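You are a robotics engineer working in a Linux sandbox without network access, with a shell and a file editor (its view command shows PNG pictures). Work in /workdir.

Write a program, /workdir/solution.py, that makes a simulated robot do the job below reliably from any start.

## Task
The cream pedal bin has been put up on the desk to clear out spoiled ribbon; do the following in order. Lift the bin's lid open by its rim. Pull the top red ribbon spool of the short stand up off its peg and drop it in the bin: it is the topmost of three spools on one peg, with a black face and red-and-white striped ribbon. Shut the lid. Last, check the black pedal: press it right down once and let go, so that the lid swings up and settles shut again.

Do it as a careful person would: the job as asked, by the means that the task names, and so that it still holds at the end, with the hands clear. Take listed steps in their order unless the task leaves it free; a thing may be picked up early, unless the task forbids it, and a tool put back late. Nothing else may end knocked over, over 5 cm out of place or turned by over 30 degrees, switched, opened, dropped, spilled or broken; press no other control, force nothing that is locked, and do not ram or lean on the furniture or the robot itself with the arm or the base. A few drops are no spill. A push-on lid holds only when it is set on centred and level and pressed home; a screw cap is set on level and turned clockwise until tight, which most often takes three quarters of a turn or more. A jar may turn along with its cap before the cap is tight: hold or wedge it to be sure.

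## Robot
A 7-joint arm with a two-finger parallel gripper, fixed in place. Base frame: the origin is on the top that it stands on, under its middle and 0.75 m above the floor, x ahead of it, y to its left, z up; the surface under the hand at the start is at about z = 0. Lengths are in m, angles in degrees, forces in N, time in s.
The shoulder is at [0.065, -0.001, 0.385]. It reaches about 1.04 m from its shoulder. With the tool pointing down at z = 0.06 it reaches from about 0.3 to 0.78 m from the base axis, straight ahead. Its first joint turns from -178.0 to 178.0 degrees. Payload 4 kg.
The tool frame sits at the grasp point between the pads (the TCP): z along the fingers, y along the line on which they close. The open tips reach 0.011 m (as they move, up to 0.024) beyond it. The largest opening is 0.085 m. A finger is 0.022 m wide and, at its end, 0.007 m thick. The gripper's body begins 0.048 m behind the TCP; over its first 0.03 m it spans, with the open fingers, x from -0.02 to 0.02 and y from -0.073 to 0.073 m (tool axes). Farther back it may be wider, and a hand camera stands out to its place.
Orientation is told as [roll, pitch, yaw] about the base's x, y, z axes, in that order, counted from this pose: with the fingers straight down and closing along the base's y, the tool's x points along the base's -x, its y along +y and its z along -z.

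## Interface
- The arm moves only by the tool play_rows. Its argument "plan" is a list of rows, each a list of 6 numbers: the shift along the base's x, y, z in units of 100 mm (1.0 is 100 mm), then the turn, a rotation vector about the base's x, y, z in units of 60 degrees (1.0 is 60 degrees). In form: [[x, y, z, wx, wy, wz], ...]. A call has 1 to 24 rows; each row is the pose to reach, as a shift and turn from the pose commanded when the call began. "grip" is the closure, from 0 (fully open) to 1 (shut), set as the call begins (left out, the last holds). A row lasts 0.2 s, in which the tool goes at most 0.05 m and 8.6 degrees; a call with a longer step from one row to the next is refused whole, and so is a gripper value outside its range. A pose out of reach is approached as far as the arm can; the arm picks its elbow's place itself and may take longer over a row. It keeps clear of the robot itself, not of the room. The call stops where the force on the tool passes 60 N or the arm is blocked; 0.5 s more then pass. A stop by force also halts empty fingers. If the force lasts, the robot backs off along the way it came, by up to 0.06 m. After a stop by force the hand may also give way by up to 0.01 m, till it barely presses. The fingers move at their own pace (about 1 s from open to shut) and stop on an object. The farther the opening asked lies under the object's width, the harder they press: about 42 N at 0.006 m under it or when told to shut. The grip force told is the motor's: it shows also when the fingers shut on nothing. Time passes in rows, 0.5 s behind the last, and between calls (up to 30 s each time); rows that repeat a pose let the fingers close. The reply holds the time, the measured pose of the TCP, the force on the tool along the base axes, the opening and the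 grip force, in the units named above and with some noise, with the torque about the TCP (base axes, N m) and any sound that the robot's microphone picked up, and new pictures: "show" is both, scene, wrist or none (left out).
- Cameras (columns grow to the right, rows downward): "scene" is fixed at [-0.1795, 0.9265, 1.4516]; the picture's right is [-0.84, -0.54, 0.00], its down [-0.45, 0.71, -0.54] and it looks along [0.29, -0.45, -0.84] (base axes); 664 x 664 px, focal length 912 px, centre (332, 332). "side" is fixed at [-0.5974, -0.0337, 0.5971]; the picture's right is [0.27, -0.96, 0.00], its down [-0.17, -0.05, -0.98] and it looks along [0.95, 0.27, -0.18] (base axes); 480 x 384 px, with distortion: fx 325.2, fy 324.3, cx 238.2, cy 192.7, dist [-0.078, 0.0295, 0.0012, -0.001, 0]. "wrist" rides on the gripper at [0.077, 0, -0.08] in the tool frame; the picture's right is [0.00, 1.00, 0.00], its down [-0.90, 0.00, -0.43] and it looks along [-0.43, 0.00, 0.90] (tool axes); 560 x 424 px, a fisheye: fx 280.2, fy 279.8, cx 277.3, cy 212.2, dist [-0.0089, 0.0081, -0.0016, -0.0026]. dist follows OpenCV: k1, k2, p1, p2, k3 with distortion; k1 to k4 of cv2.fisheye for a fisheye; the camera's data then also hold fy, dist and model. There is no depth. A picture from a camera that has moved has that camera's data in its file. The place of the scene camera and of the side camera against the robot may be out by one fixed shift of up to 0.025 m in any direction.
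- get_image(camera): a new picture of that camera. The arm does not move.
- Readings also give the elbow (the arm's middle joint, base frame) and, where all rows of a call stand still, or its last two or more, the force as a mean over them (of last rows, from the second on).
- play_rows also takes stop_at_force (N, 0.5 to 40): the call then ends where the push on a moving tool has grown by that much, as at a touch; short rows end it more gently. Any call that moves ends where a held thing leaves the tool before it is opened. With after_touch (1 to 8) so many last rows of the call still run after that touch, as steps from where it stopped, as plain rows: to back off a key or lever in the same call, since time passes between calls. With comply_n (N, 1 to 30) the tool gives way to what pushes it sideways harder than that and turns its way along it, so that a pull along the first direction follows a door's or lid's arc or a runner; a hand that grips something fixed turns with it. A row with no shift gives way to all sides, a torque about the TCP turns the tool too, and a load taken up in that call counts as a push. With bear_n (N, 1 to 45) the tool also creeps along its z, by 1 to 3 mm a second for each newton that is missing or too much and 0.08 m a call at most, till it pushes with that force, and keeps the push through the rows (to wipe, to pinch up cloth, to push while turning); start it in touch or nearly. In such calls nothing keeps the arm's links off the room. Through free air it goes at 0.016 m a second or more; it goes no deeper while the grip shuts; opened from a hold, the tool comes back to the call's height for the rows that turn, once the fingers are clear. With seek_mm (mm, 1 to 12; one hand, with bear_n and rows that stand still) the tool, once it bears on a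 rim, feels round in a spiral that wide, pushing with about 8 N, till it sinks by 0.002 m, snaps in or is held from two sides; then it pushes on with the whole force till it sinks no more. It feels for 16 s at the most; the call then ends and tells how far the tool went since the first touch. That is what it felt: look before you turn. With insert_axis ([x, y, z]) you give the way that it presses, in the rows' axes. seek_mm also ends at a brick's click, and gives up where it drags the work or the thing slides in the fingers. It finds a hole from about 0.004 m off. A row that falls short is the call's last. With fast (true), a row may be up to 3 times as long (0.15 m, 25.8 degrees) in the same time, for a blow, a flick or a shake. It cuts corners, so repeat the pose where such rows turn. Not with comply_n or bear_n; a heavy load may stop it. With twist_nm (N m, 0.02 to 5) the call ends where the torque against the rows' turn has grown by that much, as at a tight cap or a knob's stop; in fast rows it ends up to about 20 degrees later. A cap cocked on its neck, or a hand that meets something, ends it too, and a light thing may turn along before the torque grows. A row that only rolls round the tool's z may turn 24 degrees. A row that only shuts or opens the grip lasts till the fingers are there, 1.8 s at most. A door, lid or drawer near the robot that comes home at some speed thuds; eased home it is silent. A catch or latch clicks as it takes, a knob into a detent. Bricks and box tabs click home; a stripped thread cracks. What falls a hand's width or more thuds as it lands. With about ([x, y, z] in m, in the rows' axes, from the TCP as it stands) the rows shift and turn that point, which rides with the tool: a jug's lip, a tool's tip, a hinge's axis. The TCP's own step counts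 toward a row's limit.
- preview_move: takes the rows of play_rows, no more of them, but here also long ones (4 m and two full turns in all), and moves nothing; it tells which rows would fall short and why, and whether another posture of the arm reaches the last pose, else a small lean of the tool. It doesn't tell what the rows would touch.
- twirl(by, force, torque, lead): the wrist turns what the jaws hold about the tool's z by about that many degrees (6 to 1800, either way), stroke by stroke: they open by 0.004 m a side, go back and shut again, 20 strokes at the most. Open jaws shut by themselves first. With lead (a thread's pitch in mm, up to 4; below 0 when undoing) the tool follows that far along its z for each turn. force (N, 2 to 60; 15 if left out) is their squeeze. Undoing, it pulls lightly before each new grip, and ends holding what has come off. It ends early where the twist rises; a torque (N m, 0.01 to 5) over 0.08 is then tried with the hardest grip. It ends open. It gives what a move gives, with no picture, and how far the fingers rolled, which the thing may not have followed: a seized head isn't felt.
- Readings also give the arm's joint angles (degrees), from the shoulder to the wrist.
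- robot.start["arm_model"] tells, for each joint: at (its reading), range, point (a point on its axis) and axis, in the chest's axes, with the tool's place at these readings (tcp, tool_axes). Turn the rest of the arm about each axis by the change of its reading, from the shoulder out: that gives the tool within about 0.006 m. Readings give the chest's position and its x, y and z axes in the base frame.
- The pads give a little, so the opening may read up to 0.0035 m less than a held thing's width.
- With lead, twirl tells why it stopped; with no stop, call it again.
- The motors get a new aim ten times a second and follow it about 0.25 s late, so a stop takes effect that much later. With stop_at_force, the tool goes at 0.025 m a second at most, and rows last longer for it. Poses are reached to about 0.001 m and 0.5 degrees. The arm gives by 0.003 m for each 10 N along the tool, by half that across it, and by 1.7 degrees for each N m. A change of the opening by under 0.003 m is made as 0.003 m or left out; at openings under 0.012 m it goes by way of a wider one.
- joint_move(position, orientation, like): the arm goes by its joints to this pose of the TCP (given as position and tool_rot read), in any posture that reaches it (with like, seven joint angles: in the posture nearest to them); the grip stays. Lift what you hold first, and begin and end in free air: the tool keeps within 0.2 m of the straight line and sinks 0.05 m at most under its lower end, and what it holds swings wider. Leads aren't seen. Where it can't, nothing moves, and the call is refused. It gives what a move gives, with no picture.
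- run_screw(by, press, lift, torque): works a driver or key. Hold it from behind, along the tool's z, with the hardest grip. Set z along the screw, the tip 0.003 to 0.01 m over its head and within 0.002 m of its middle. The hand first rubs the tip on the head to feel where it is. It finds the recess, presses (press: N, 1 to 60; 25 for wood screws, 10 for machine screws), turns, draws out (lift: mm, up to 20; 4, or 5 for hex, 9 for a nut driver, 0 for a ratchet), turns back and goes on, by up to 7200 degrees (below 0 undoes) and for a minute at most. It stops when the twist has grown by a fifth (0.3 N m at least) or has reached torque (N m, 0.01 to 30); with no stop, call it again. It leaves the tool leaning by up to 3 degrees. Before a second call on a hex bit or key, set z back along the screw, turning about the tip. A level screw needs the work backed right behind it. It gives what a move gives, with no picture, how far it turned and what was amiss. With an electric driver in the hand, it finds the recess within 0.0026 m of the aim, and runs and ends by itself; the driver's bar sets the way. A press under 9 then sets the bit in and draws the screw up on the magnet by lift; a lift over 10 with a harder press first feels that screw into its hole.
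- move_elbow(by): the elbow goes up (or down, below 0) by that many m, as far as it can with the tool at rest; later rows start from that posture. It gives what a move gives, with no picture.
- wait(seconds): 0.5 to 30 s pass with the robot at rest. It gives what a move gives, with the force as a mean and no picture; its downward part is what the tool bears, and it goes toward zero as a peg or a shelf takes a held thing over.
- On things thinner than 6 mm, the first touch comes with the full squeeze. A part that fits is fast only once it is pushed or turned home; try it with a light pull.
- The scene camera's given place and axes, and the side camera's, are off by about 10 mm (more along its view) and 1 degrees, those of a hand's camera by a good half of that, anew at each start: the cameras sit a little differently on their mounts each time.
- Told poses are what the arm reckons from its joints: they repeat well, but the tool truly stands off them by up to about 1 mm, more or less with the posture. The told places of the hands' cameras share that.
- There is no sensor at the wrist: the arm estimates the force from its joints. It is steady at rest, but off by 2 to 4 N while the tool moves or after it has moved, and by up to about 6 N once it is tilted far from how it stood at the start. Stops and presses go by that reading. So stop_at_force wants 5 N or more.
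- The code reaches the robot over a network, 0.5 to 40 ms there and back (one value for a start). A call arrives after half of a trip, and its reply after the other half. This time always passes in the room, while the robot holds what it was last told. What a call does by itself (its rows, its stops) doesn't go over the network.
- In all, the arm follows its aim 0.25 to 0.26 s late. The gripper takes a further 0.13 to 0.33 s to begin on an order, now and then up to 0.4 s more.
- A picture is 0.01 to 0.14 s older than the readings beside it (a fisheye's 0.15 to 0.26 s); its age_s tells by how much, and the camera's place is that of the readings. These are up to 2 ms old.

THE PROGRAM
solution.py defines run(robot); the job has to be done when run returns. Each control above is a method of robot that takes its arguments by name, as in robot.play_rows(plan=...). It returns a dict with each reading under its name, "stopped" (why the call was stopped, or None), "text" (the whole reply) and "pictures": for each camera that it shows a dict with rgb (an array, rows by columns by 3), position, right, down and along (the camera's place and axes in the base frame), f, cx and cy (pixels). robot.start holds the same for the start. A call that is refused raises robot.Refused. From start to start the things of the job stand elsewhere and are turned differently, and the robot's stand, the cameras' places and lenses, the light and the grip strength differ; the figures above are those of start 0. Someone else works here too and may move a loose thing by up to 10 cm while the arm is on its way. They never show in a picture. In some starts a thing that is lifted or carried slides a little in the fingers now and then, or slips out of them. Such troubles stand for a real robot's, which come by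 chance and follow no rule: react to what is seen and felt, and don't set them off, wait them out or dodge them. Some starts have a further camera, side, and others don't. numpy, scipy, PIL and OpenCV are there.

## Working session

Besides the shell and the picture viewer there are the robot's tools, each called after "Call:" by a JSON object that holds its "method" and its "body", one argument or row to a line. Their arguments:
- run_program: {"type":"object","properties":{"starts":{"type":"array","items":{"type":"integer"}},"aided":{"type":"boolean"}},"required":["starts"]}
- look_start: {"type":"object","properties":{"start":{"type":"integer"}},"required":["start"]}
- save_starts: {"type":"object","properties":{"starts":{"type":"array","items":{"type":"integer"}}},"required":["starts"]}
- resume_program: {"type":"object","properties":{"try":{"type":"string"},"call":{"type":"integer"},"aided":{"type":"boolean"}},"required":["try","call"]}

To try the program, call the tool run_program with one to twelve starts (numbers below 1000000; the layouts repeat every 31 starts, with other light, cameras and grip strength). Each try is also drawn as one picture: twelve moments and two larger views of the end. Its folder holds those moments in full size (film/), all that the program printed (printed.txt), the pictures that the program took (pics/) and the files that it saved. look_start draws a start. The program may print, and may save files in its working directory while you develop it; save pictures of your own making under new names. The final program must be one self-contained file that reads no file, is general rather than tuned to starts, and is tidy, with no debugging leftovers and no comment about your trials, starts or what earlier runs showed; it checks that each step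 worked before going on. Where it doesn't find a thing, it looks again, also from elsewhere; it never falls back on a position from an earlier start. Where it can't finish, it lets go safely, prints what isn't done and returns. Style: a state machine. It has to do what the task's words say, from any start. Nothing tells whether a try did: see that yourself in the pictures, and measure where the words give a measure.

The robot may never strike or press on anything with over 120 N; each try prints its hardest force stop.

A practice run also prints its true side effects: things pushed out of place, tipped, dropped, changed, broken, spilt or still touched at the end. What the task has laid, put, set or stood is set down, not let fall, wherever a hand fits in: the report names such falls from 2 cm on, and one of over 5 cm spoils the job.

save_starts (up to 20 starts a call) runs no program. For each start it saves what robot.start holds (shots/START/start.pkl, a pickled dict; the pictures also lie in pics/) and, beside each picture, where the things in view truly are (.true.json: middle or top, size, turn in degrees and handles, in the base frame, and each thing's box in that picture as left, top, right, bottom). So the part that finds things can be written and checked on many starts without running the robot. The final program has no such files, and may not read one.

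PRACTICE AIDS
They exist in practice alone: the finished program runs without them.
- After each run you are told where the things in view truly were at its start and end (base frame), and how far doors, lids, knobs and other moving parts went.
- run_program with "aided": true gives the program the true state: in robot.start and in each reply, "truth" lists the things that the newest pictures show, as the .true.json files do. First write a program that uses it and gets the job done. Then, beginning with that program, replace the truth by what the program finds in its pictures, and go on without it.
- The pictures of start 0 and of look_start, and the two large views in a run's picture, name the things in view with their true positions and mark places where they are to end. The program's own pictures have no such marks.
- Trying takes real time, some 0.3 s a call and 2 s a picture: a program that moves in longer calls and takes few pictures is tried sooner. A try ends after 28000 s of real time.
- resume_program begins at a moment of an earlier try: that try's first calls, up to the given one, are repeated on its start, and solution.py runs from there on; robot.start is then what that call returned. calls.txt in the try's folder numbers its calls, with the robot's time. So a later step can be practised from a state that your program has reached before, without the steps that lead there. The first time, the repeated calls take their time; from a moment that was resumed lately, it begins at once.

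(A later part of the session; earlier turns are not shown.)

```bash
cd /workdir; cat src/b_arm.py src/c_ways.py
```

```text
# ---------------------------------------------------------------- the arm and what it must keep off

# Balls that cover the links: (from joint, to joint, share of the way, radius).
LINK_BALLS = np.array([
    (1, 3, 0.4, 0.055), (1, 3, 0.6, 0.06), (1, 3, 0.8, 0.068), (1, 3, 1.0, 0.075),
    (3, 5, 0.22, 0.065), (3, 5, 0.42, 0.05), (3, 5, 0.62, 0.045), (3, 5, 0.82, 0.055), (3, 5, 1.0, 0.06),
    (5, 6, 0.3, 0.055), (5, 6, 0.6, 0.045), (5, 6, 0.85, 0.042)])
# Balls that cover the hand, in the tool frame: (x, y, z, radius).
HAND_BALLS = np.array([
    (0, 0, -0.135, 0.042), (0, 0, -0.1, 0.042), (0, 0, -0.07, 0.024), (-0.04, 0, -0.1, 0.03),
    (0.09, 0, -0.095, 0.026), (0.06, 0, -0.11, 0.02), (0.06, 0.025, -0.155, 0.028), (0.06, -0.025, -0.155, 0.028)])
# Balls that cover one shut finger, and the share of the half opening by which each moves out.
FINGER_BALLS = np.array([(0, 0.04, -0.075, 0.025), (0, 0.025, -0.045, 0.022), (0, 0.012, -0.018, 0.016),
                         (0, 0.003, 0.003, 0.011)])
FINGER_SPREAD = np.array([0.3, 0.65, 1.0, 1.0])


def hand_balls(gap, fingertips=True):
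    finger = FINGER_BALLS.copy()
    finger[:, 1] += FINGER_SPREAD * gap / 2
    finger = finger if fingertips else finger[:2]
    return np.vstack([HAND_BALLS, finger, finger * [1, -1, 1, 1]])


class Arm:
    """Kinematics for many postures at once; joint angles are in radians."""

    def __init__(self, start):
        model, chest = start["arm_model"], np.array(start["chest position"])
        self.rest = np.radians(model["at"])
        self.low, self.high = np.radians(model["range"]).T
        self.points = np.array(model["point"]) + chest
        self.axes = unit(model["axis"])
        self.tool = placed(np.array(model["tcp"]) + chest,
                           Rotation.from_matrix(np.array(model["tool_axes"]).T).as_matrix())
        self.shoulder = np.array([*self.points[0, :2], self.points[1, 2]])
        self.random = np.random.default_rng(0)

    def forward(self, q):
        """Tool poses, and a point on each joint's axis with its direction."""
        link = np.tile(np.eye(4), (len(q), 1, 1))
        step = link.copy()
        points, axes = np.empty((2, len(q), 7, 3))
        for j, (point, axis) in enumerate(zip(self.points, self.axes)):
            points[:, j] = link[:, :3, :3] @ point + link[:, :3, 3]
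            axes[:, j] = link[:, :3, :3] @ axis
            angle = (q[:, j] - self.rest[j])[:, None, None]
            cross = np.cross(np.eye(3), axis)
            step[:, :3, :3] = np.eye(3) + np.sin(angle) * cross + (1 - np.cos(angle)) * (cross @ cross)
            step[:, :3, 3] = point - step[:, :3, :3] @ point
            link = link @ step
        return link @ self.tool, points, axes

    def solve(self, q, goals, rounds, damping=1e-4):
        """Goes from q to the goal poses by the least joint motion, as the arm itself does."""
        for k in range(rounds + 1):
            tool, points, axes = self.forward(q)
            spin = goals[..., :3, :3] @ tool[:, :3, :3].transpose(0, 2, 1)
            sine = (spin[:, [2, 0, 1], [1, 2, 0]] - spin[:, [1, 2, 0], [2, 0, 1]]) / 2
            angle = np.arctan2(np.linalg.norm(sine, axis=1), (np.trace(spin, axis1=1, axis2=2) - 1) / 2)
            error = np.hstack([goals[..., :3, 3] - tool[:, :3, 3], unit(sine) * angle[:, None]])
            if k == rounds:
                return q, np.linalg.norm(error, axis=1) < 0.002
            jacobian = np.concatenate([np.cross(axes, tool[:, None, :3, 3] - points), axes], axis=2)
            square = jacobian.transpose(0, 2, 1) @ jacobian + damping * np.eye(6)
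            move = (jacobian @ np.linalg.solve(square, error[..., None]))[..., 0]
            q = q + move / np.maximum(1, np.abs(move).max(1, keepdims=True) / 0.7)

    def postures(self, goals, near):
        """One posture for each goal: from random guesses, half of them around the posture near."""
        q = self.random.uniform(self.low, self.high, (len(goals), 7))
        q[::2] = near + self.random.normal(0, 0.7, q[::2].shape)
        q, _ = self.solve(q, goals, 10, 3e-3)
        q, reached = self.solve(q, goals, 4)
        q = (q + np.pi) % (2 * np.pi) - np.pi
        return q, reached & (self.slack(q) > 0)

    def slack(self, q):
        """Degrees to the nearest joint stop, or to a stretched elbow."""
        return np.degrees(np.minimum(np.minimum(q - self.low, self.high - q).min(-1), q[..., 3] - np.radians(12)))

    def balls(self, q, hand):
        """Centres and radii of the balls that cover the links and the hand."""
        tool, points, _ = self.forward(q)
        a, b = points[:, LINK_BALLS[:, 0].astype(int)], points[:, LINK_BALLS[:, 1].astype(int)]
        on_links = a + LINK_BALLS[:, 2, None] * (b - a)
        on_hand = hand[:, :3] @ tool[:, :3, :3].transpose(0, 2, 1) + tool[:, None, :3, 3]
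        return np.concatenate([on_links, on_hand], axis=1), np.concatenate([LINK_BALLS[:, 3], hand[:, 3]])


class Room:
    """The desk, the robot's own stand, the bin and the clutter that has been seen."""

    CELL = 0.01
    CORNER = np.array([-0.5, -0.9, 0.0])
    SHAPE = (160, 210, 60)

    def __init__(self, arm):
        self.arm = arm
        self.bin = None
        self.field = None
        self.airspace = {"robot": (np.zeros(2), 0.55, TRAVEL_FLOOR)}

    def set_clutter(self, points):
        """Takes each seen point for the top of something that stands on the desk."""
        cells = np.round((points - self.CORNER) / self.CELL).astype(int)
        cells = cells[np.all((cells >= 0) & (cells < self.SHAPE), axis=1)]
        tops = np.zeros(self.SHAPE[:2], int)
        np.maximum.at(tops, (cells[:, 0], cells[:, 1]), cells[:, 2])
        free = np.arange(self.SHAPE[2]) > tops[..., None]
        self.field = ndimage.distance_transform_edt(free, sampling=self.CELL).astype(np.float32)

    def clutter_distance(self, points):
        if self.field is None:
            return points[..., 2]
        cells = np.moveaxis((points - self.CORNER) / self.CELL, -1, 0)
        return ndimage.map_coordinates(self.field, cells, order=1, mode="nearest")

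    def own_clearance(self, centres, radii):
        on_mast = centres - [*MAST_XY, 0.0]
        gap = np.minimum(cylinder_distance(on_mast, 0.03, 0.0, 0.8),
                         cylinder_distance(on_mast - [0.025, 0, 0], 0.075, 0.77, 0.93)) - radii
        hand = centres[:, 8:]
        stand = np.minimum(box_distance(hand, [-0.12, -0.14, 0.0], [0.13, 0.23, 0.13]),
                           cylinder_distance(hand - self.arm.shoulder * [1, 1, 0], 0.07, 0.0, 0.45))
        upper_arm = np.linalg.norm(hand[:, 3:, None] - centres[:, None, :3], axis=-1).min(-1) - 0.06
        return np.minimum.reduce([gap.min(1), (stand - radii[8:]).min(1), (upper_arm - radii[11:]).min(1)])

    def clearances(self, q, hand, lid_angles, tab=True):
        """For each posture, the least gap to the robot's own parts, to the bin and to the clutter."""
        return self.gaps(*self.arm.balls(q, hand), lid_angles, tab)

    def gaps(self, centres, radii, lid_angles, tab=True):
        to_bin = np.full(len(centres), 1.0)
        if self.bin is not None:
            gaps = [self.bin.lid_distance(centres, angle, tab) for angle in lid_angles]
            to_bin = (np.minimum.reduce(gaps + [self.bin.body_distance(centres)]) - radii).min(1)
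        return self.own_clearance(centres, radii), to_bin, (self.clutter_distance(centres) - radii).min(1)

    def travel_margin(self, q, hand, lid_angle):
        """Above zero where a posture is fit to be swung through: high up and well clear of everything."""
        centres, radii = self.arm.balls(q, hand)
        own, to_bin, to_clutter = self.gaps(centres, radii, [lid_angle])
        centres, radii = centres[:, 3:], radii[3:]
        inside = [np.minimum(reach - np.linalg.norm(centres[..., :2] - middle[:2], axis=-1),
                             centres[..., 2] - radii - floor) for middle, reach, floor in self.airspace.values()]
        return np.minimum.reduce([own - 0.015, to_bin - 0.018, to_clutter - 0.03, np.max(inside, axis=0).min(1),
                                  np.radians(self.arm.slack(q) - 2)])


class Planner:
    """Chooses among ways of doing a step, and finds free paths between postures."""

    def __init__(self, arm, room):
        self.arm, self.room = arm, room

    def route(self, start, goal, hand, lid_angle):
        """Postures to pass from start to goal, each in a straight joint move from the last; or None."""
        least = min(0.0, *self.room.travel_margin(np.array([start, goal]), hand, lid_angle)) - 0.004

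        def free(a, b, steps=16):
            share = np.linspace(0, 1, steps)[:, None]
            q = a[..., None, :] + share * (b - a)[..., None, :]
            return self.room.travel_margin(q.reshape(-1, 7), hand, lid_angle).reshape(-1, steps).min(1) > least

        if free(start, goal, 60)[0]:
            return [goal]
        for spread in (0.25, 0.5, 0.9):
            share = self.arm.random.uniform(0, 1, (1500, 1))
            vias = start + share * (goal - start) + self.arm.random.normal(0, spread, (1500, 7))
            vias = vias[self.room.travel_margin(vias, hand, lid_angle) > 0][:300]
            if not len(vias):
                continue
            first, last = vias[free(start, vias)], vias[free(vias, goal)]
            apart = np.linalg.norm(first[:, None] - last, axis=-1)
            length = np.linalg.norm(first - start, axis=1)[:, None] + 1.1 * apart + np.linalg.norm(goal - last, axis=1)
            for index in np.argsort(length, axis=None)[:60]:
                a, b = first[index // len(last)], last[index % len(last)]
                if free(np.array([start, a, b]), np.array([a, b, goal]), 50).all():
                    return [a, goal] if np.array_equal(a, b) else [a, b, goal]
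        return None

    def choose(self, now, paths, merit, hand, lid_angle, costs=0.0, guesses=6000):
        """Picks one of the tool paths, and a posture from which the arm can follow it to its end.

        merit(q, k) rates the postures q at the k-th pose of their paths; below zero is unfit.
        Returns the path's index and the route to its first pose.
        """
        paths = np.array(paths)
        costs = np.broadcast_to(costs, len(paths))
        which = np.repeat(np.arange(len(paths)), max(2, guesses // len(paths)))
        first, fit = self.arm.postures(paths[which, 0], now)
        first[fit] = np.clip(first[fit], self.arm.low, self.arm.high)
        fit[fit] = self.room.travel_margin(first[fit], hand, lid_angle) > 0
        which, first = which[fit], first[fit]
        self.dbg = [len(first)]
        q, worst = first, np.full(len(first), np.inf)
        for k in range(paths.shape[1]):
            if not len(q):
                break
            last = q
            q, fit = self.arm.solve(last, paths[which, k], 3)
            worst = np.minimum.reduce([worst, merit(q, k), (self.arm.slack(q) - 6) / 10])
            fit &= (worst > 0) & (np.abs(q - last).max(1) < np.radians(25))
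            which, first, q, worst = which[fit], first[fit], q[fit], worst[fit]
            self.dbg.append(len(q))
        score = np.minimum(worst, 1.0) - costs[which] - 0.04 * np.linalg.norm(first - now, axis=1)
        self.left = len(score)
        for index in np.argsort(-score)[:8]:
            route = self.route(now, first[index], hand, lid_angle)
            if route is not None:
                self.note = (len(score), round(worst[index], 2), np.degrees(first[index]).round(), np.degrees(q[index]).round(), len(route))
                return which[index], route
        raise Setback("the arm finds no clear way there %d" % self.left)


def rating(gap, least, ample):
    """0 where the gap is the least that will do, 1 where it is ample."""
    return (gap - least) / (ample - least)


# ---------------------------------------------------------------- ways of doing each step

TAB_GAP = 0.034
TIP = 0.024
CAMERA_ON_TOOL = placed([0.077, 0.0, -0.08], np.column_stack([Y, unit([-0.9, 0, -0.43]), unit([-0.43, 0, 0.9])]))


def overhead(pose, gap, direction=Z):
    """The pose moved along direction till the whole hand is at travelling height."""
    balls = hand_balls(gap)
    lowest = (carried(pose, balls[:, :3])[:, 2] - balls[:, 3]).min()
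    return shifted(pose, direction * max(0.0, TRAVEL_FLOOR + 0.015 - lowest) / direction[2])


def leaning(towards, tilt):
    """The unit vector that leans from upright by tilt towards this bearing."""
    return np.sin(np.radians(tilt)) * heading(towards) + np.cos(np.radians(tilt)) * Z


def tab_grip(side, swing):
    """The hand at the shut lid's tab, in the bin's frame: level, come from swing degrees round to one side."""
    inner_tip_corner = frame([LID_RADIUS + 0.004, side * 0.003, TAB_Z], -heading(side * swing), X)
    return inner_tip_corner @ placed([0.011, 0.0, -TIP])


def beside_tab(grip):
    return grip @ placed([0.015, 0.0, -0.055])


def lid_way(bin_, grip, start, end):
    """Poses from overhead to the tab, round with the lid, and away again; with the lid's angle at each."""
    def way_in(angle):
        held = bin_.lid_pose(angle) @ grip
        beside = beside_tab(held)
        top = overhead(beside, TAB_GAP)
        return [top] + between(top, beside, 4) + between(beside, held, 2)

    arc = list(np.linspace(start, end, 11)[1:-1])
    poses = way_in(start) + [bin_.lid_pose(angle) @ grip for angle in arc] + way_in(end)[::-1]
    return poses, [start] * 7 + arc + [end] * 7


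def spool_grip(face, direction, tilt):
    """The hand round the spool whose top face has its middle at face, reaching along a bearing."""
    return frame(face - 0.007 * Z, -leaning(direction + 180, tilt), -heading(direction)) @ placed([0, 0, -0.004])


def spool_way(grip, direction):
    """Poses from overhead down to the grip; the last stretch is straight down the peg."""
    above = shifted(grip, 0.075 * Z)
    back = shifted(above, 0.03 * Z - 0.04 * heading(direction))
    top = overhead(back, MAX_GAP)
    return [top] + between(top, back, 6) + [above] + between(above, grip, 2)


def drop_way(bin_, direction, tilt):
    release = frame(carried(bin_.pose, [0.005, 0.0, BIN_HEIGHT - 0.01]), -leaning(direction + 180, tilt),
                    -heading(direction))
    top = overhead(shifted(release, 0.14 * Z), MAX_GAP)
    return [top] + between(top, release, 3)


def pedal_way(bin_, towards, tilt, roll):
    """Poses from overhead to the shut fingertips' touch on the pedal, and on to the pedal's stop."""
    back = leaning(bin_.front + towards, tilt)
    spot = carried(bin_.pose, [PEDAL_FAR - 0.016, 0.0, PEDAL_Z])
    touch = frame(spot, -back, heading(bin_.front + roll)) @ placed([0.0, 0.0, -TIP])
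    lowest_corner = (0.011 * abs(touch[2, 0]) + 0.007 * abs(touch[2, 1]))
    touch = shifted(touch, lowest_corner * Z)
    near = shifted(touch, 0.03 * Z)
    top = overhead(near, 0.0, back)
    return [top] + between(top, near, 9) + [touch, shifted(touch, -PEDAL_TRAVEL * Z)]
```

```bash
cd /workdir; cat src/x2.py src/x4.py dev_p3.py dev_p4.py
```

```text
import pickle
class Xp:
    def __init__(s,robot):
        s.r=robot; s.last=robot.start; s.log=[('start',None,robot.start)]; s.truth={}; s.upd(robot.start)
        s.arm=Arm(robot.start); s.room=Room(s.arm); s.pl=Planner(s.arm,s.room); s.lid=0
    def upd(s,d):
        for x in d.get('truth') or []: s.truth[x['name']]=x
    def call(s,name,**k):
        d=getattr(s.r,name)(**k)
        if 'position' in d: s.last=d
        s.log.append((name,k,d)); s.upd(d)
        return d
    @property
    def pose(s): return placed(s.last['position'],Rotation.from_euler('xyz',s.last['tool_rot'],degrees=True).as_matrix()@TOOL_DOWN)
    @property
    def q(s): return np.radians(s.last['joint angles'])
    def say(s,tag=''):
        d=s.last
        print(tag,'t',d['time'],'p',d['position'],'F',d['ft_force'],'M',d['moment'],'gap',d['finger_gap'],d['grasp_force'],'q',np.round(d['joint angles']).astype(int).tolist(),'stop',d['stopped'],{k:v for k,v in d.items() if 'sound' in k or 'heard' in k})
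    def follow(s,poses,step=0.04,ang=7.5,**k):
        P=[];a=s.pose
        for b in poses:
            d,w=pose_gap(a,b); P+=between(a,b,max(1,int(np.ceil(max(d/step,w/ang))))); a=b
        for i in range(0,len(P),24):
            a=s.pose
            d=s.call('play_rows',plan=[[float(v) for v in np.r_[(b[:3,3]-a[:3,3])/0.1,np.degrees(rotvec(b[:3,:3]@a[:3,:3].T))/60]] for b in P[i:i+24]],**k)
            if d['stopped']: break
        return d
    def grip(s,g): return s.call('play_rows',plan=[[0]*6],grip=g)
    def travel(s,route,maxd=50):
        a=s.q
        for b in route:
            n=int(np.ceil(np.degrees(abs(b-a).max())/maxd))
            for i in range(1,n+1):
                q=a+(b-a)*i/n; T=s.arm.forward(q[None])[0][0]; t0=s.last['time']; q0=s.q
                s.call('joint_move',position=T[:3,3].tolist(),orientation=Rotation.from_matrix(T[:3,:3]@TOOL_DOWN).as_euler('xyz',degrees=True).tolist(),like=np.degrees(q).tolist())
                if np.linalg.norm(s.arm.forward(q[None])[1][0,3]-s.last['elbow'])>0.02 or s.last['stopped']: print('  jm dq %.0f dt %.1f err'%(np.degrees(abs(q-q0).max()),s.last['time']-t0),np.degrees(s.q-q).round(1),'elbow mm',round(1000*np.linalg.norm(s.arm.forward(q[None])[1][0,3]-s.last['elbow'])),np.degrees(q).round(),s.last['stopped'])
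            a=b
    def pic(s,c='wrist'): return s.call('get_image',camera=c)
    def save(s): pickle.dump(s.log,open('log.pkl','wb'))
    def true_bin(s):
        b=s.truth['pedal bin']; return Bin(*b['centre'][:2],b['yaw']-90)
    def view(s,eye,target,n=12):
        al=unit(np.array(target)-eye); C=np.eye(4)
        cam=placed([0.077,0,-0.08],np.array([[0,1,0],unit([-0.9,0,-0.43]),unit([-0.43,0,0.9])]).T)
        P=[frame(eye,al,heading(a)+0.01*Z)@np.linalg.inv(cam) for a in np.arange(0,360,360/n)]
        try: i,route=s.pl.choose(s.q,[[p] for p in P],lambda q,k:np.ones(len(q)),hand_balls(0.085),s.lid,guesses=1500)
        except Setback: print('no view',eye); return
        s.travel(route); s.call('wait',seconds=0.5); return s.pic()

def pinch_pose(side,alpha):
    return frame([LID_RADIUS+0.004,side*0.003,TAB_Z],-heading(side*alpha),X)@placed([0.011,0,-0.024])
def desk_cloud(sp,yaw):
    def wall(a,b,n=40): return np.linspace(a,b,n)
    def slab(c,z):
        c=np.array(c); u=np.linspace(0,1,45); 
        return np.array([[*(c[0]+(c[1]-c[0])*a+(c[2]-c[0])*b),z] for a in u for b in u])
    P=np.vstack([slab([[0.035,-0.017],[0.33,0.0],[0.047,-0.149]],0.275),slab([[-0.085,0.097],[0.183,0.078],[-0.068,0.29]],0.18),
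      slab([[0.085,0.021],[-0.06,0.15],[0.23,0.19]],0.088),slab([[0.30,0.0],[0.40,0.0],[0.29,0.24]],0.27),slab([[0.275,0.494],[0.34,0.5],[0.32,0.2]],0.14),
      slab([[0.42,0.1],[0.7,0.1],[0.42,0.45]],0.18),slab([[-0.09,-0.095],[-0.04,-0.095],[-0.09,0.045]],0.03),slab([[-0.45,0.05],[-0.13,0.08],[-0.45,0.22]],0.08),
      slab([[0.02,-0.11],[0.10,-0.01],[0.05,-0.13]],0.42),wall([0.02,-0.1,0.42],[-0.47,-0.15,0.42],80),slab([[-0.6,-0.28],[0.6,-0.28],[-0.6,-0.5]],0.59)])
    return P@turn(Z,yaw).T+[sp[0],sp[1],0]
def run(robot):
    x=Xp(robot)
    def lid(): x.pic('scene'); print('   lid',x.truth['pedal bin lid']['now'],'pedal',x.truth.get('pedal',{}).get('now'),'bin',x.truth['pedal bin']['centre'],x.truth['pedal bin']['yaw'],'t',x.last['time'])
    try:
        B=x.room.bin=x.true_bin()
        sp=np.array(x.truth['ribbon spool']['centre']); dy=x.truth['ribbon spool']['yaw']+180; x.room.limit=dy-90
        x.room.set_clutter(desk_cloud(sp,dy))
        opts=[(s,a) for s in (1,-1) for a in (55,65,75,85)]
        ang=list(np.linspace(0,92,13))
        def path(s,a):
            T=pinch_pose(s,a); pre=B.pose@T@placed([0.02,0,-0.07]); top=shifted(pre,0.19*Z)
            return [top]+between(top,pre,4)+between(pre,B.pose@T,2)+[B.lid_pose(t)@T for t in ang[1:]]+[B.lid_pose(92)@T@placed([0.03,0,-0.07])]
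        lids=[0]*7+ang[1:]+[92]
        def merit(q,k):
            o,b,c=x.room.clearances(q,hand_balls(0.03,False),[lids[k]],False)
            return np.minimum.reduce([rating(o,0.015,0.05),rating(b,0.002,0.015),rating(c,0.01,0.05)])
        i,route=x.pl.choose(x.q,[path(*o) for o in opts],merit,hand_balls(0.03),0); print(opts[i],x.pl.note)
        x.grip(0.6); x.travel(route); P=path(*opts[i]); T=pinch_pose(*opts[i])
        x.follow(P[:5]); x.say('pre'); x.follow(P[5:7],0.01,stop_at_force=8); x.say('in'); x.pic()
        x.grip(1.0); x.say('pinched'); x.pic(); lid()
        for a0,a1 in [(0,10),(10,45),(45,80),(80,92)]:
            x.follow([B.lid_pose(t)@T for t in np.linspace(a0,a1,1+int((a1-a0)/3))[1:]]); x.say('arc %d'%a1); lid()
        x.pic(); x.grip(0.6); x.say('let go'); lid(); x.follow(P[-1:],0.02); x.say('back'); lid(); x.pic(); x.lid=94; q_open=x.q
        # spool
        def spath(tilt,az):
            d=heading(dy+az); z=np.sin(np.radians(tilt))*d-np.cos(np.radians(tilt))*Z
            G=frame(np.r_[sp[:2],0.077],z,-d)@placed([0,0,-0.004]); up=shifted(G,0.075*Z); out=shifted(up,-0.06*d+0.05*Z); top=shifted(out,0.34*Z)
            return [top]+between(top,out,6)+between(out,up,2)+between(up,G,2)
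        so=[(t,0) for t in (35,40,45)]
        def merit(q,k):
            o,b,c=x.room.clearances(q,hand_balls(0.085),[94])
            return np.minimum.reduce([rating(o,0.015,0.05),rating(b,0.02,0.05),rating(c,-0.005,0.02)])
        j,route=x.pl.choose(x.q,[spath(*o) for o in so],merit,hand_balls(0.085),94); print(so[j],x.pl.note)
        x.travel(route); x.grip(0); S=spath(*so[j]); x.follow(S[:7]); x.pic(); x.follow(S[7:9],0.02); x.pic(); x.say('above')
        x.follow(S[9:],0.01,stop_at_force=8); x.say('down'); x.pic(); x.grip(1); x.say('held'); x.pic()
        x.follow([S[8]],0.008); x.say('lifted'); x.pic(); print(x.truth['ribbon spool'])
        x.follow(S[7::-1]); x.say('up'); x.pic()
        def dpath(tilt,az):
            d=heading(az); z=np.sin(np.radians(tilt))*d-np.cos(np.radians(tilt))*Z
            G=frame(carried(B.pose,[0.01,0,0.35]),z,-d); top=shifted(G,0.15*Z)
            return [top]+between(top,G,3)
        do=[(t,a) for t in (10,25,40) for a in range(0,360,20)]
        def merit(q,k):
            o,b,c=x.room.clearances(q,hand_balls(0.085),[94])
            return np.minimum.reduce([rating(o,0.015,0.05),rating(b,0.01,0.04)])
        j,route=x.pl.choose(x.q,[dpath(*o) for o in do],merit,hand_balls(0.085),94); print(do[j],x.pl.note)
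        x.travel(route); x.say('carried'); x.pic(); D=dpath(*do[j]); x.follow(D); x.grip(0); x.say('dropped'); print(x.last['text']); x.pic(); x.follow(D[:1]); x.pic(); lid(); print(x.truth['ribbon spool'])
        def path2(s,a): return path(s,a)[::-1]
        def merit(q,k):
            o,b,c=x.room.clearances(q,hand_balls(0.03,False),[lids[::-1][k]],False)
            return np.minimum.reduce([rating(o,0.015,0.05),rating(b,0.002,0.015),rating(c,0.01,0.05)])
        i,route=x.pl.choose(x.q,[path2(*o) for o in opts],merit,hand_balls(0.03),94); print(opts[i],x.pl.note)
        x.grip(0.6); x.travel(route); P=path(*opts[i]); T=pinch_pose(*opts[i]); x.pic()
        x.follow([B.lid_pose(94)@T],0.01,stop_at_force=8); x.grip(1); x.say('pinched'); x.pic()
        for a0,a1 in [(94,80),(80,45),(45,10),(10,1)]:
            x.follow([B.lid_pose(t)@T for t in np.linspace(a0,a1,1+int((a0-a1)/3))[1:]]); x.say('arc %d'%a1); lid()
        x.grip(0.6); x.say('let go'); x.follow(P[4::-1]); lid(); x.lid=0
        def ppath(tilt,az,roll):
            back=np.sin(np.radians(tilt))*heading(az)+np.cos(np.radians(tilt))*Z
            G=B.pose@frame([0.158,0,PEDAL_Z+0.002],-back,heading(roll))@placed([0,0,-0.024])
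            near=shifted(G,0.04*Z); top=near@placed([0,0,-(0.5-near[2,3])/back[2]])
            return [top]+between(top,near,10)+[G,shifted(G,-0.028*Z)]
        po=[(t,a,r) for t in (15,22,30,38) for a in range(-80,81,20) for r in (-40,0,40)]
        def merit(q,k):
            o,b,c=x.room.clearances(q,hand_balls(0.0,k<9),[0] if k<11 else range(0,95,10))
            return np.minimum.reduce([rating(o,0.015,0.05),rating(b,0.003,0.025),rating(c,0.01,0.04)])
        j,route=x.pl.choose(x.q,[ppath(*o) for o in po],merit,hand_balls(0.0),0,[o[0]*0.005 for o in po]); print(po[j],x.pl.note)
        x.grip(1); x.travel(route); Q=ppath(*po[j]); x.follow(Q[:11]); x.say('over pedal'); x.pic()
        x.follow([shifted(Q[11],0.004*Z)],0.01); x.say('near')
        for n in range(14):
            x.follow([shifted(Q[11],(0.001-0.003*n)*Z)]); x.say('press %d'%n); lid()
            if x.last['ft_force'][2]>40 or x.last['stopped']: break
        x.pic(); x.follow([Q[10]],0.02); x.say('released')
        for n in range(6): lid(); x.call('wait',seconds=0.5); print(x.last['text'][-60:])
        x.follow(Q[10::-1]); lid()
    finally: x.save()
import sys,time
exec(''.join(open(f'src/{f}.py').read() for f in ('a_geom','b_arm','c_ways','x2')))
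from dev_fake import truth_of
def setup(n):
    d=pickle.load(open(f'shots/{n}/start.pkl','rb')); T=truth_of(n); arm=Arm(d); room=Room(arm); pl=Planner(arm,room)
    sp=np.array(T['ribbon spool']['centre']); dy=T['ribbon spool']['yaw']+180; B=room.bin=Bin(*T['pedal bin']['centre'][:2],T['pedal bin']['yaw']-90)
    room.set_clutter(desk_cloud(sp,dy)); room.airspace['bin']=(B.centre,0.52,0.24); room.airspace['spool']=(sp,0.17,0.44); q=np.radians(d['joint angles'])
    return arm,room,pl,B,sp,dy,q
if __name__=='__main__':
  AL=[-100,-90,-75,-60,-45,-30,0,30,45,60,75,90,100]
  print('   ',' '.join('%11d'%a for a in AL))
  for n in [int(a) for a in sys.argv[1:]]:
    arm,room,pl,B,sp,dy,q0=setup(n); out=[]
    for a in AL:
        g=tab_grip(1 if a>=0 else -1,max(abs(a),0.1)); cnt=[]
        for t in (0,92):
            q,ok=arm.postures(np.array([B.lid_pose(t)@g]*300),q0); q=q[ok]
            o,b,c=room.clearances(q,hand_balls(0.03,False),[t],False)
            ok=(o>0.015)&(b>0)&(c>0.01)&(arm.slack(q)>4); cnt.append(ok.sum())
            if t==0: q1=q[ok]
        ok=np.ones(len(q1),bool)
        for t in np.linspace(0,92,12)[1:]:
            if not len(q1): break
            q1,k=arm.solve(q1,B.lid_pose(t)@g,3); o,b,c=room.clearances(q1,hand_balls(0.03,False),[t],False)
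            ok&=k&(o>0.015)&(b>0)&(c>0.01)&(arm.slack(q1)>4)
        out.append('%3d/%3d/%3d'%(*cnt,ok.sum()))
    print('%3d'%n,' '.join(out))
from dev_p3 import *
def face_way(B,side,swing,angles):
    g=tab_grip(side,swing); P=[B.lid_pose(a)@g for a in angles]
    off=placed([0.025,0,-0.06]); return [P[0]@off]+P+[P[-1]@off]
def edge_grip(pitch,flip): return frame([0.138,0,TAB_Z],-leaning(0,pitch),flip*leaning(0,pitch+90))@placed([0,0,-0.008])
def edge_way(B,p0,p1,flip,angles):
    P=[B.lid_pose(a)@edge_grip(p0+(p1-p0)*a/92,flip) for a in angles]
    off=placed([0,0,-0.06]); return [P[0]@off]+P+[P[-1]@off]
for n in [int(a) for a in sys.argv[2:]] or range(31):
    arm,room,pl,B,sp,dy,q=setup(n); ang=np.linspace(0,92,11); lids=[0]+list(ang)+[92]; out='%2d '%n
    def go(name,opts,paths,merit,gap,lid,costs=0):
        t=time.time()
        try:
            i,r=pl.choose(q,paths,merit,hand_balls(gap),lid,costs); return '%s %-16s n%-4d m%.2f r%d %.1fs | '%(name,opts[i],pl.note[0],pl.note[1],pl.note[4],time.time()-t)
        except Setback as e: return '%s FAIL %s | '%(name,pl.dbg[0::3])
    def M(gap):
        def merit(q,k):
            o,b,c=room.clearances(q,hand_balls(gap,False),[lids[k]],False)
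            return np.minimum.reduce([rating(o,0.015,0.05),rating(b,0.0,0.012),rating(c,0.01,0.05)])
        return merit
    if 'l' in sys.argv[1]:
        opts=[(s,a) for s in (1,-1) for a in (30,45,60,75,85,92)]
        out+=go('F',opts,[face_way(B,*o,ang) for o in opts],M(0.03),0.034,0)
        opts=[(a,b,f) for a in (-15,5,30,55,80) for b in (-15,15,50,90,130,165) for f in (1,-1)]
        out+=go('E',opts,[edge_way(B,*o,ang) for o in opts],M(0.07),0.085,0,[abs(o[0]-o[1])*0.001 for o in opts])
    if 'p' in sys.argv[1]:
        def pway(towards,tilt,roll):
            back = leaning(B.front + towards, tilt); spot = carried(B.pose, [PEDAL_FAR - 0.016, 0.0, PEDAL_Z])
            touch = frame(spot, -back, heading(B.front + roll)) @ placed([0.0, 0.0, -TIP])
            touch = shifted(touch, (0.011 * abs(touch[2, 0]) + 0.007 * abs(touch[2, 1])) * Z)
            near = shifted(touch, 0.03 * Z); out=unit(back+0.25*heading(B.front)+0.5*Z); top=shifted(near,out*0.22/out[2])
            return [top] + between(top, near, 6) + [touch, shifted(touch, -PEDAL_TRAVEL * Z)]
        opts=[(a,t,r) for t in (18,28,38,48) for a in range(-100,101,20) for r in (-30,0,30)]
        def merit(q,k):
            o,b,c=room.clearances(q,hand_balls(0.0,k<6),[0] if k<7 else range(0,95,13))
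            return np.minimum.reduce([rating(o,0.015,0.05),rating(b,0.003,0.025),rating(c+(0.0 if k<7 else 0.03),0.01,0.04)])
        out+=go('P',opts,[pway(*o) for o in opts],merit,0.0,0,[o[1]*0.005 for o in opts])
    print(out)
```

```bash
cd /workdir; cat dev_cam.py dev_fake.py dev_log.py dev_crop.py; cat shots/2/pics/*scene*.true.json | head -c 3000
```

```text
import numpy as np,cv2,pickle
from scipy.spatial.transform import Rotation as Rot
from scipy.optimize import least_squares
from dev_log import *
DOWN=np.diag([-1.,1,-1]); Z=np.array([0,0,1.])
def rpy2R(a): return Rot.from_euler('xyz',a,degrees=True).as_matrix()@DOWN
def rot(axis,deg): 
    a=np.asarray(axis,float); return Rot.from_rotvec(a/np.linalg.norm(a)*np.radians(deg)).as_matrix()
class Cam:
    def __init__(s,p,fix=np.zeros(6)):
        s.p=p; s.rgb=p['rgb']
        R=np.array([p['right'],p['down'],p['along']]).T; u,_,v=np.linalg.svd(R); s.R0=u@v; s.o0=np.array(p['position'])
        s.f=np.array([p['f'],p.get('fy',p['f'])]); s.c=np.array([p['cx'],p['cy']]); s.model=p.get('model'); s.k=np.array(p.get('dist',[0]*5),float)
        s.fix(fix)
    def fix(s,x): s.o=s.o0+s.R0@x[:3]; s.R=s.R0@Rot.from_rotvec(x[3:6]).as_matrix()
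    def local(s,px):
        m=(np.asarray(px,float).reshape(-1,2)-s.c)/s.f
        if s.model=='fisheye':
            r=np.linalg.norm(m,axis=1)+1e-12; t=r.copy()
            for _ in range(8): t=r/(1+s.k[0]*t**2+s.k[1]*t**4+s.k[2]*t**6+s.k[3]*t**8)
            return np.c_[m/r[:,None]*np.sin(t)[:,None],np.cos(t)]
        m=cv2.undistortPoints(m[:,None],np.eye(3),s.k)[:,0]
        d=np.c_[m,np.ones(len(m))]; return d/np.linalg.norm(d,axis=1)[:,None]
    def rays(s,px): return s.local(px)@s.R.T
    def proj(s,P):
        P=np.asarray(P,float); q=(P.reshape(-1,3)-s.o)@s.R
        if s.model=='fisheye':
            r=np.hypot(q[:,0],q[:,1])+1e-12; t=np.arctan2(r,q[:,2]); td=t*(1+s.k[0]*t**2+s.k[1]*t**4+s.k[2]*t**6+s.k[3]*t**8)
            m=q[:,:2]*(td/r)[:,None]
        else:
            m=q[:,:2]/q[:,2:]; r2=(m**2).sum(1)[:,None]; x,y=m[:,:1],m[:,1:]; k=s.k
            m=m*(1+k[0]*r2+k[1]*r2**2+k[4]*r2**3)+np.c_[2*k[2]*x*y+k[3]*(r2+2*x*x),k[2]*(r2+2*y*y)+2*k[3]*x*y]
        return (m*s.f+s.c).reshape(P.shape[:-1]+(2,))
def tri(obs):
    A=np.zeros((3,3));b=np.zeros(3)
    for c,px in obs:
        d=c.rays(px)[0]; M=np.eye(3)-np.outer(d,d); A+=M;b+=M@c.o
    P=np.linalg.solve(A,b); return P,[round(float(np.linalg.norm(c.proj(P)-px)),1) for c,px in obs]
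def feats(c):
    g=cv2.cvtColor(c.rgb,cv2.COLOR_RGB2GRAY); g=cv2.createCLAHE(2.0,(6,6)).apply(g)
    k,d=cv2.SIFT_create(2000,contrastThreshold=0.02,enable_precise_upscale=True).detectAndCompute(g,None)
    return np.array([a.pt for a in k]),d
def calib(C,off=0):
    F=[feats(c) for c in C]; bf=cv2.BFMatcher(); M=[]
    for i in range(len(C)):
        for j in range(i):
            if np.linalg.norm(C[i].o-C[j].o)<0.02: continue
            m=[a for a,b in bf.knnMatch(F[i][1],F[j][1],k=2) if a.distance<0.7*b.distance]
            pi=F[i][0][[a.queryIdx for a in m]]; pj=F[j][0][[a.trainIdx for a in m]]
            k=np.linalg.norm(pi-pj,axis=1)>3
            if k.sum()>15: M.append((i,j,C[i].local(pi[k]+off),C[j].local(pj[k]+off)))
    def res(x):
        for c in C: c.fix(x)
        o=[]
        for i,j,a,b in M:
            a=a@C[i].R.T;b=b@C[j].R.T;t=C[i].o-C[j].o;t/=np.linalg.norm(t)
            na=np.cross(t,a);nb=np.cross(t,b)
            o.append((na*b).sum(1)/np.sqrt((na**2).sum(1)+(nb**2).sum(1))*280)
        return np.concatenate(o)
    x=np.zeros(6)
    for fs in (3,1,0.4): x=least_squares(res,x,loss='cauchy',f_scale=fs,x_scale=0.01).x
    r=res(x); print('n',len(r),'med',np.median(abs(r)).round(3),'before',np.median(abs(res(x*0))).round(3),'mm',(x[:3]*1000).round(1),'deg',np.degrees(x[3:]).round(2)); res(x)
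    return x,M
def zoom(rgb,box,k=3,gamma=0.6,tick=20):
    x0,y0,x1,y1=box
    M=np.array([[k,0,-k*x0],[0,k,-k*y0]],float)
    im=cv2.warpAffine((255*(rgb/255.)**gamma).astype(np.uint8),M,(int((x1-x0)*k),int((y1-y0)*k)),flags=cv2.INTER_CUBIC)
    for x in range(x0-x0%tick+tick,x1,tick):
        for y in range(y0-y0%tick+tick,y1,tick): cv2.circle(im,(int((x-x0)*k),int((y-y0)*k)),1,(0,255,255),-1)
        cv2.putText(im,str(x),(int((x-x0)*k)-12,im.shape[0]-4),0,0.4,(0,255,255),1)
    for y in range(y0-y0%tick+tick,y1,tick): cv2.putText(im,str(y),(0,int((y-y0)*k)+4),0,0.4,(0,255,255),1)
    return im
import pickle,json,sys,numpy as np,runpy
from scipy.spatial.transform import Rotation
def truth_of(s):
    T={}
    for c in ['scene','wrist','side']:
        try:
            for t in json.load(open(f'shots/{s}/pics/000_{c}.true.json'))['things']: T.setdefault(t['name'],t)
        except FileNotFoundError: pass
    return T
class Fake:
    class Refused(Exception): pass
    def __init__(s,n,G):
        s.G=G; s.start=pickle.load(open(f'shots/{n}/start.pkl','rb')); s.start['truth']=list(truth_of(n).values()); s.arm=G['Arm'](s.start); s.q=np.radians(s.start['joint angles']); s.t=0; s.gap=0.085; s.trace=[]
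    def rep(s):
        T,P,_=s.arm.forward(s.q[None]); T=T[0]
        return {'stopped':None,'text':'','time':round(s.t,1),'position':T[:3,3].round(4).tolist(),'tool_rot':Rotation.from_matrix(T[:3,:3]@np.diag([-1,1,-1])).as_euler('xyz',degrees=True).tolist(),'ft_force':[0,0,0],'moment':[0,0,0],'finger_gap':s.gap,'grasp_force':0,'joint angles':np.degrees(s.q).tolist(),'elbow':P[0,3].tolist(),'pictures':{}}
    def play_rows(s,plan,grip=None,**k):
        T0=s.arm.forward(s.q[None])[0][0]
        for r in plan:
            T=s.G['placed'](T0[:3,3]+np.array(r[:3])*0.1,Rotation.from_rotvec(np.array(r[3:])*60,degrees=True).as_matrix()@T0[:3,:3]); s.q=s.arm.solve(s.q[None],T,4)[0][0]; s.t+=0.2; s.trace.append(s.q)
        if grip is not None: s.gap=0.085*(1-grip)
        s.t+=0.5; return s.rep()
    def joint_move(s,position,orientation,like): s.trace+=list(np.linspace(s.q,np.radians(like),8)); s.q=np.radians(like); s.t+=2.5; return s.rep()
    def wait(s,seconds): return s.rep()
    def get_image(s,camera): return {'pictures':{}}
if __name__=='__main__':
    G=runpy.run_path('solution.py')
    for n in sys.argv[1:]:
        print('=====',n)
        try: G['run'](Fake(int(n),G))
        except G['Setback'] as e: print('FAIL',e)
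import pickle,numpy as np,cv2,sys
def load(run): return pickle.load(open(f'runs/{run}/log.pkl','rb'))
def pics(log,cam='wrist'): return [(i,d['pictures'][cam],d) for i,(n,k,d) in enumerate(log) if cam in d.get('pictures',{})]
def sheet(ims,cols,out,scale=1,labels=None):
    ims=[cv2.resize(np.ascontiguousarray(i[:,:,::-1]),None,fx=scale,fy=scale,interpolation=cv2.INTER_CUBIC if scale>1 else cv2.INTER_AREA) for i in ims]
    for n,i in enumerate(ims): cv2.putText(i,str(labels[n] if labels else n),(5,22),0,0.7,(0,255,0),2)
    while len(ims)%cols: ims.append(ims[0]*0)
    cv2.imwrite(out,np.vstack([np.hstack(ims[i:i+cols]) for i in range(0,len(ims),cols)]))
if __name__=='__main__':
    P=pics(load(sys.argv[1]),sys.argv[2]); sel=[int(a) for a in sys.argv[5:]] or range(len(P))
    sheet([P[i][1]['rgb'] for i in sel],int(sys.argv[3]),'dev/s.png',float(sys.argv[4]),list(sel))
import pickle,numpy as np,cv2,sys,json
name=sys.argv[1]; out=sys.argv[2]; half=float(sys.argv[3]); cols=int(sys.argv[4]); sz=int(sys.argv[5])
ims=[]
for a in sys.argv[6:]:
    s,cam=a.split(':')
    d=pickle.load(open(f'shots/{s}/start.pkl','rb'))
    T={t['name']:t for t in json.load(open(f'shots/{s}/pics/000_{cam}.true.json'))['things']}
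    if name not in T: continue
    b=T[name]['box']; p=d['pictures'][cam]
    dist=np.linalg.norm(np.array(T[name]['centre'])-p['position'])
    h=half*p['f']/dist
    cx,cy=(b[0]+b[2])/2,(b[1]+b[3])/2
    k=sz/(2*h)
    M=np.array([[k,0,sz/2-k*cx],[0,k,sz/2-k*cy]])
    im=cv2.warpAffine(p['rgb'][:,:,::-1],M,(sz,sz),flags=cv2.INTER_CUBIC)
    cv2.putText(im,a,(5,25),0,0.7,(0,255,0),2)
    ims.append(im)
while len(ims)%cols: ims.append(ims[0]*0)
cv2.imwrite(out,np.vstack([np.hstack(ims[i:i+cols]) for i in range(0,len(ims),cols)]))
{"time_s": 0.0, "things": [{"name": "pedal bin lid", "centre": [0.192, 0.576, 0.363], "handles": [[0.29, 0.67, 0.351]], "moves": "turns", "axis": [0.69, -0.72, 0.0], "pivot": [0.102, 0.488, 0.349], "now": -0.0, "shut_open": [0.0, 94.0], "box": [395, 358, 549, 468]}, {"name": "ribbon spool", "centre": [0.606, -0.034, 0.071], "size": [0.068, 0.068, 0.025], "yaw": -135.0, "tilt": 0, "foot_top_z": [0.059, 0.084], "box": [104, 414, 136, 443]}, {"name": "pedal bin", "centre": [0.192, 0.575, 0.173], "size": [0.25, 0.25, 0.345], "yaw": 134.0, "tilt": 0, "foot_top_z": [0.0, 0.345], "box": [379, 361, 544, 598]}, {"name": "pedal", "centre": [0.3, 0.679, 0.039], "handles": [[0.302, 0.681, 0.044]], "moves": "turns", "axis": [-0.69, 0.72, 0.0], "pivot": [0.123, 0.509, 0.036], "now": -0.0, "shut_open": [0.0, 6.0], "box": [417, 583, 474, 618]}, {"name": "cradle jaw", "centre": [0.689, 0.015, 0.397], "moves": "slides", "axis": [-0.13, 0.99, 0.0], "now": -0.0, "shut_open": [0.0, 0.022], "box": [42, 312, 67, 331]}, {"name": "bow sticker", "centre": [0.382, 0.113, 0.176], "size": [0.024, 0.041, 0.001], "yaw": -135.0, "tilt": 0, "foot_top_z": [0.175, 0.176], "box": [229, 386, 247, 393]}, {"name": "yellow backing card", "centre": [0.455, 0.098, 0.176], "size": [0.1,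 0.088, 0.001], "yaw": -135.0, "tilt": 0, "foot_top_z": [0.175, 0.176]}, {"name": "sticker pouch", "centre": [0.475, 0.109, 0.176], "size": [0.13, 0.189, 0.001], "yaw": -135.0, "tilt": 0, "foot_top_z": [0.175, 0.177], "box": [155, 385, 248, 428]}, {"name": "phone cradle", "centre": [0.698, -0.048, 0.395], "moves": "turns", "axis": [0.13, -0.99, 0.0], "pivot": [0.703, -0.096, 0.399], "now": 17.0, "shut_open": [-90.0, 90.0], "box": [28, 297, 53, 325]}, {"name": "phone holder boom", "centre": [0.515, -0.317, 0.399], "handles": [[0.638, -0.172, 0.399]], "moves": "turns", "axis": [0.0, 0.0, 1.0], "pivot": [0.382, -0.474, 0.399], "now": 0.0, "shut_open": [0.0, 75.0], "box": [25, 205, 137, 304]}, {"name": "tissue-wrapped parcel", "centre": [0.513, 0.142, 0.134], "size": [0.262, 0.172, 0.083], "yaw": -140.0, "tilt": 0, "foot_top_z": [0.092, 0.175], "box": [116, 379, 249, 474]}, {"name": "thank-you card", "centre": [0.567, 0.19, 0.177], "size": [0.112, 0.141, 0.001], "yaw": -135.0, "tilt": 0, "foot_top_z": [0.177, 0.177], "box": [128, 421, 214, 465]}, {"name": "care card", "centre": [0.564, 0.195, 0.176], "size": [0.106, 0.135, 0.001], "yaw": -135.0, "tilt": 0, "foot_top_z": [0.175, 0.176], "box": [199, 429, 216, 466]}, {"name": "gift note card", "centre": [0.57, 0.196, 0.176], "size": [0.111, 0.139, 0.001], "yaw": -135.0, "tilt": 0, "foot_top_z": [0.176, 0.177], "box": [129, 449, 206, 466]}, {"name": "red gift box", "centre": [0.516, 0.138, 0.131], "size": [0.27, 0.19, 0.086], "yaw": -140.0, "tilt": 0, "foot_top_z": [0.088, 0.174], "box": [107, 375, 254, 508]}, {"name": "rope handle", "centre": [0.724, 0.072, 0.222], "moves": "turns", "axis": [0.73, 0.69, -0.03], "pivot": [0.803, 0.137, 0.25], "now": -0.0, "shut_op
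```

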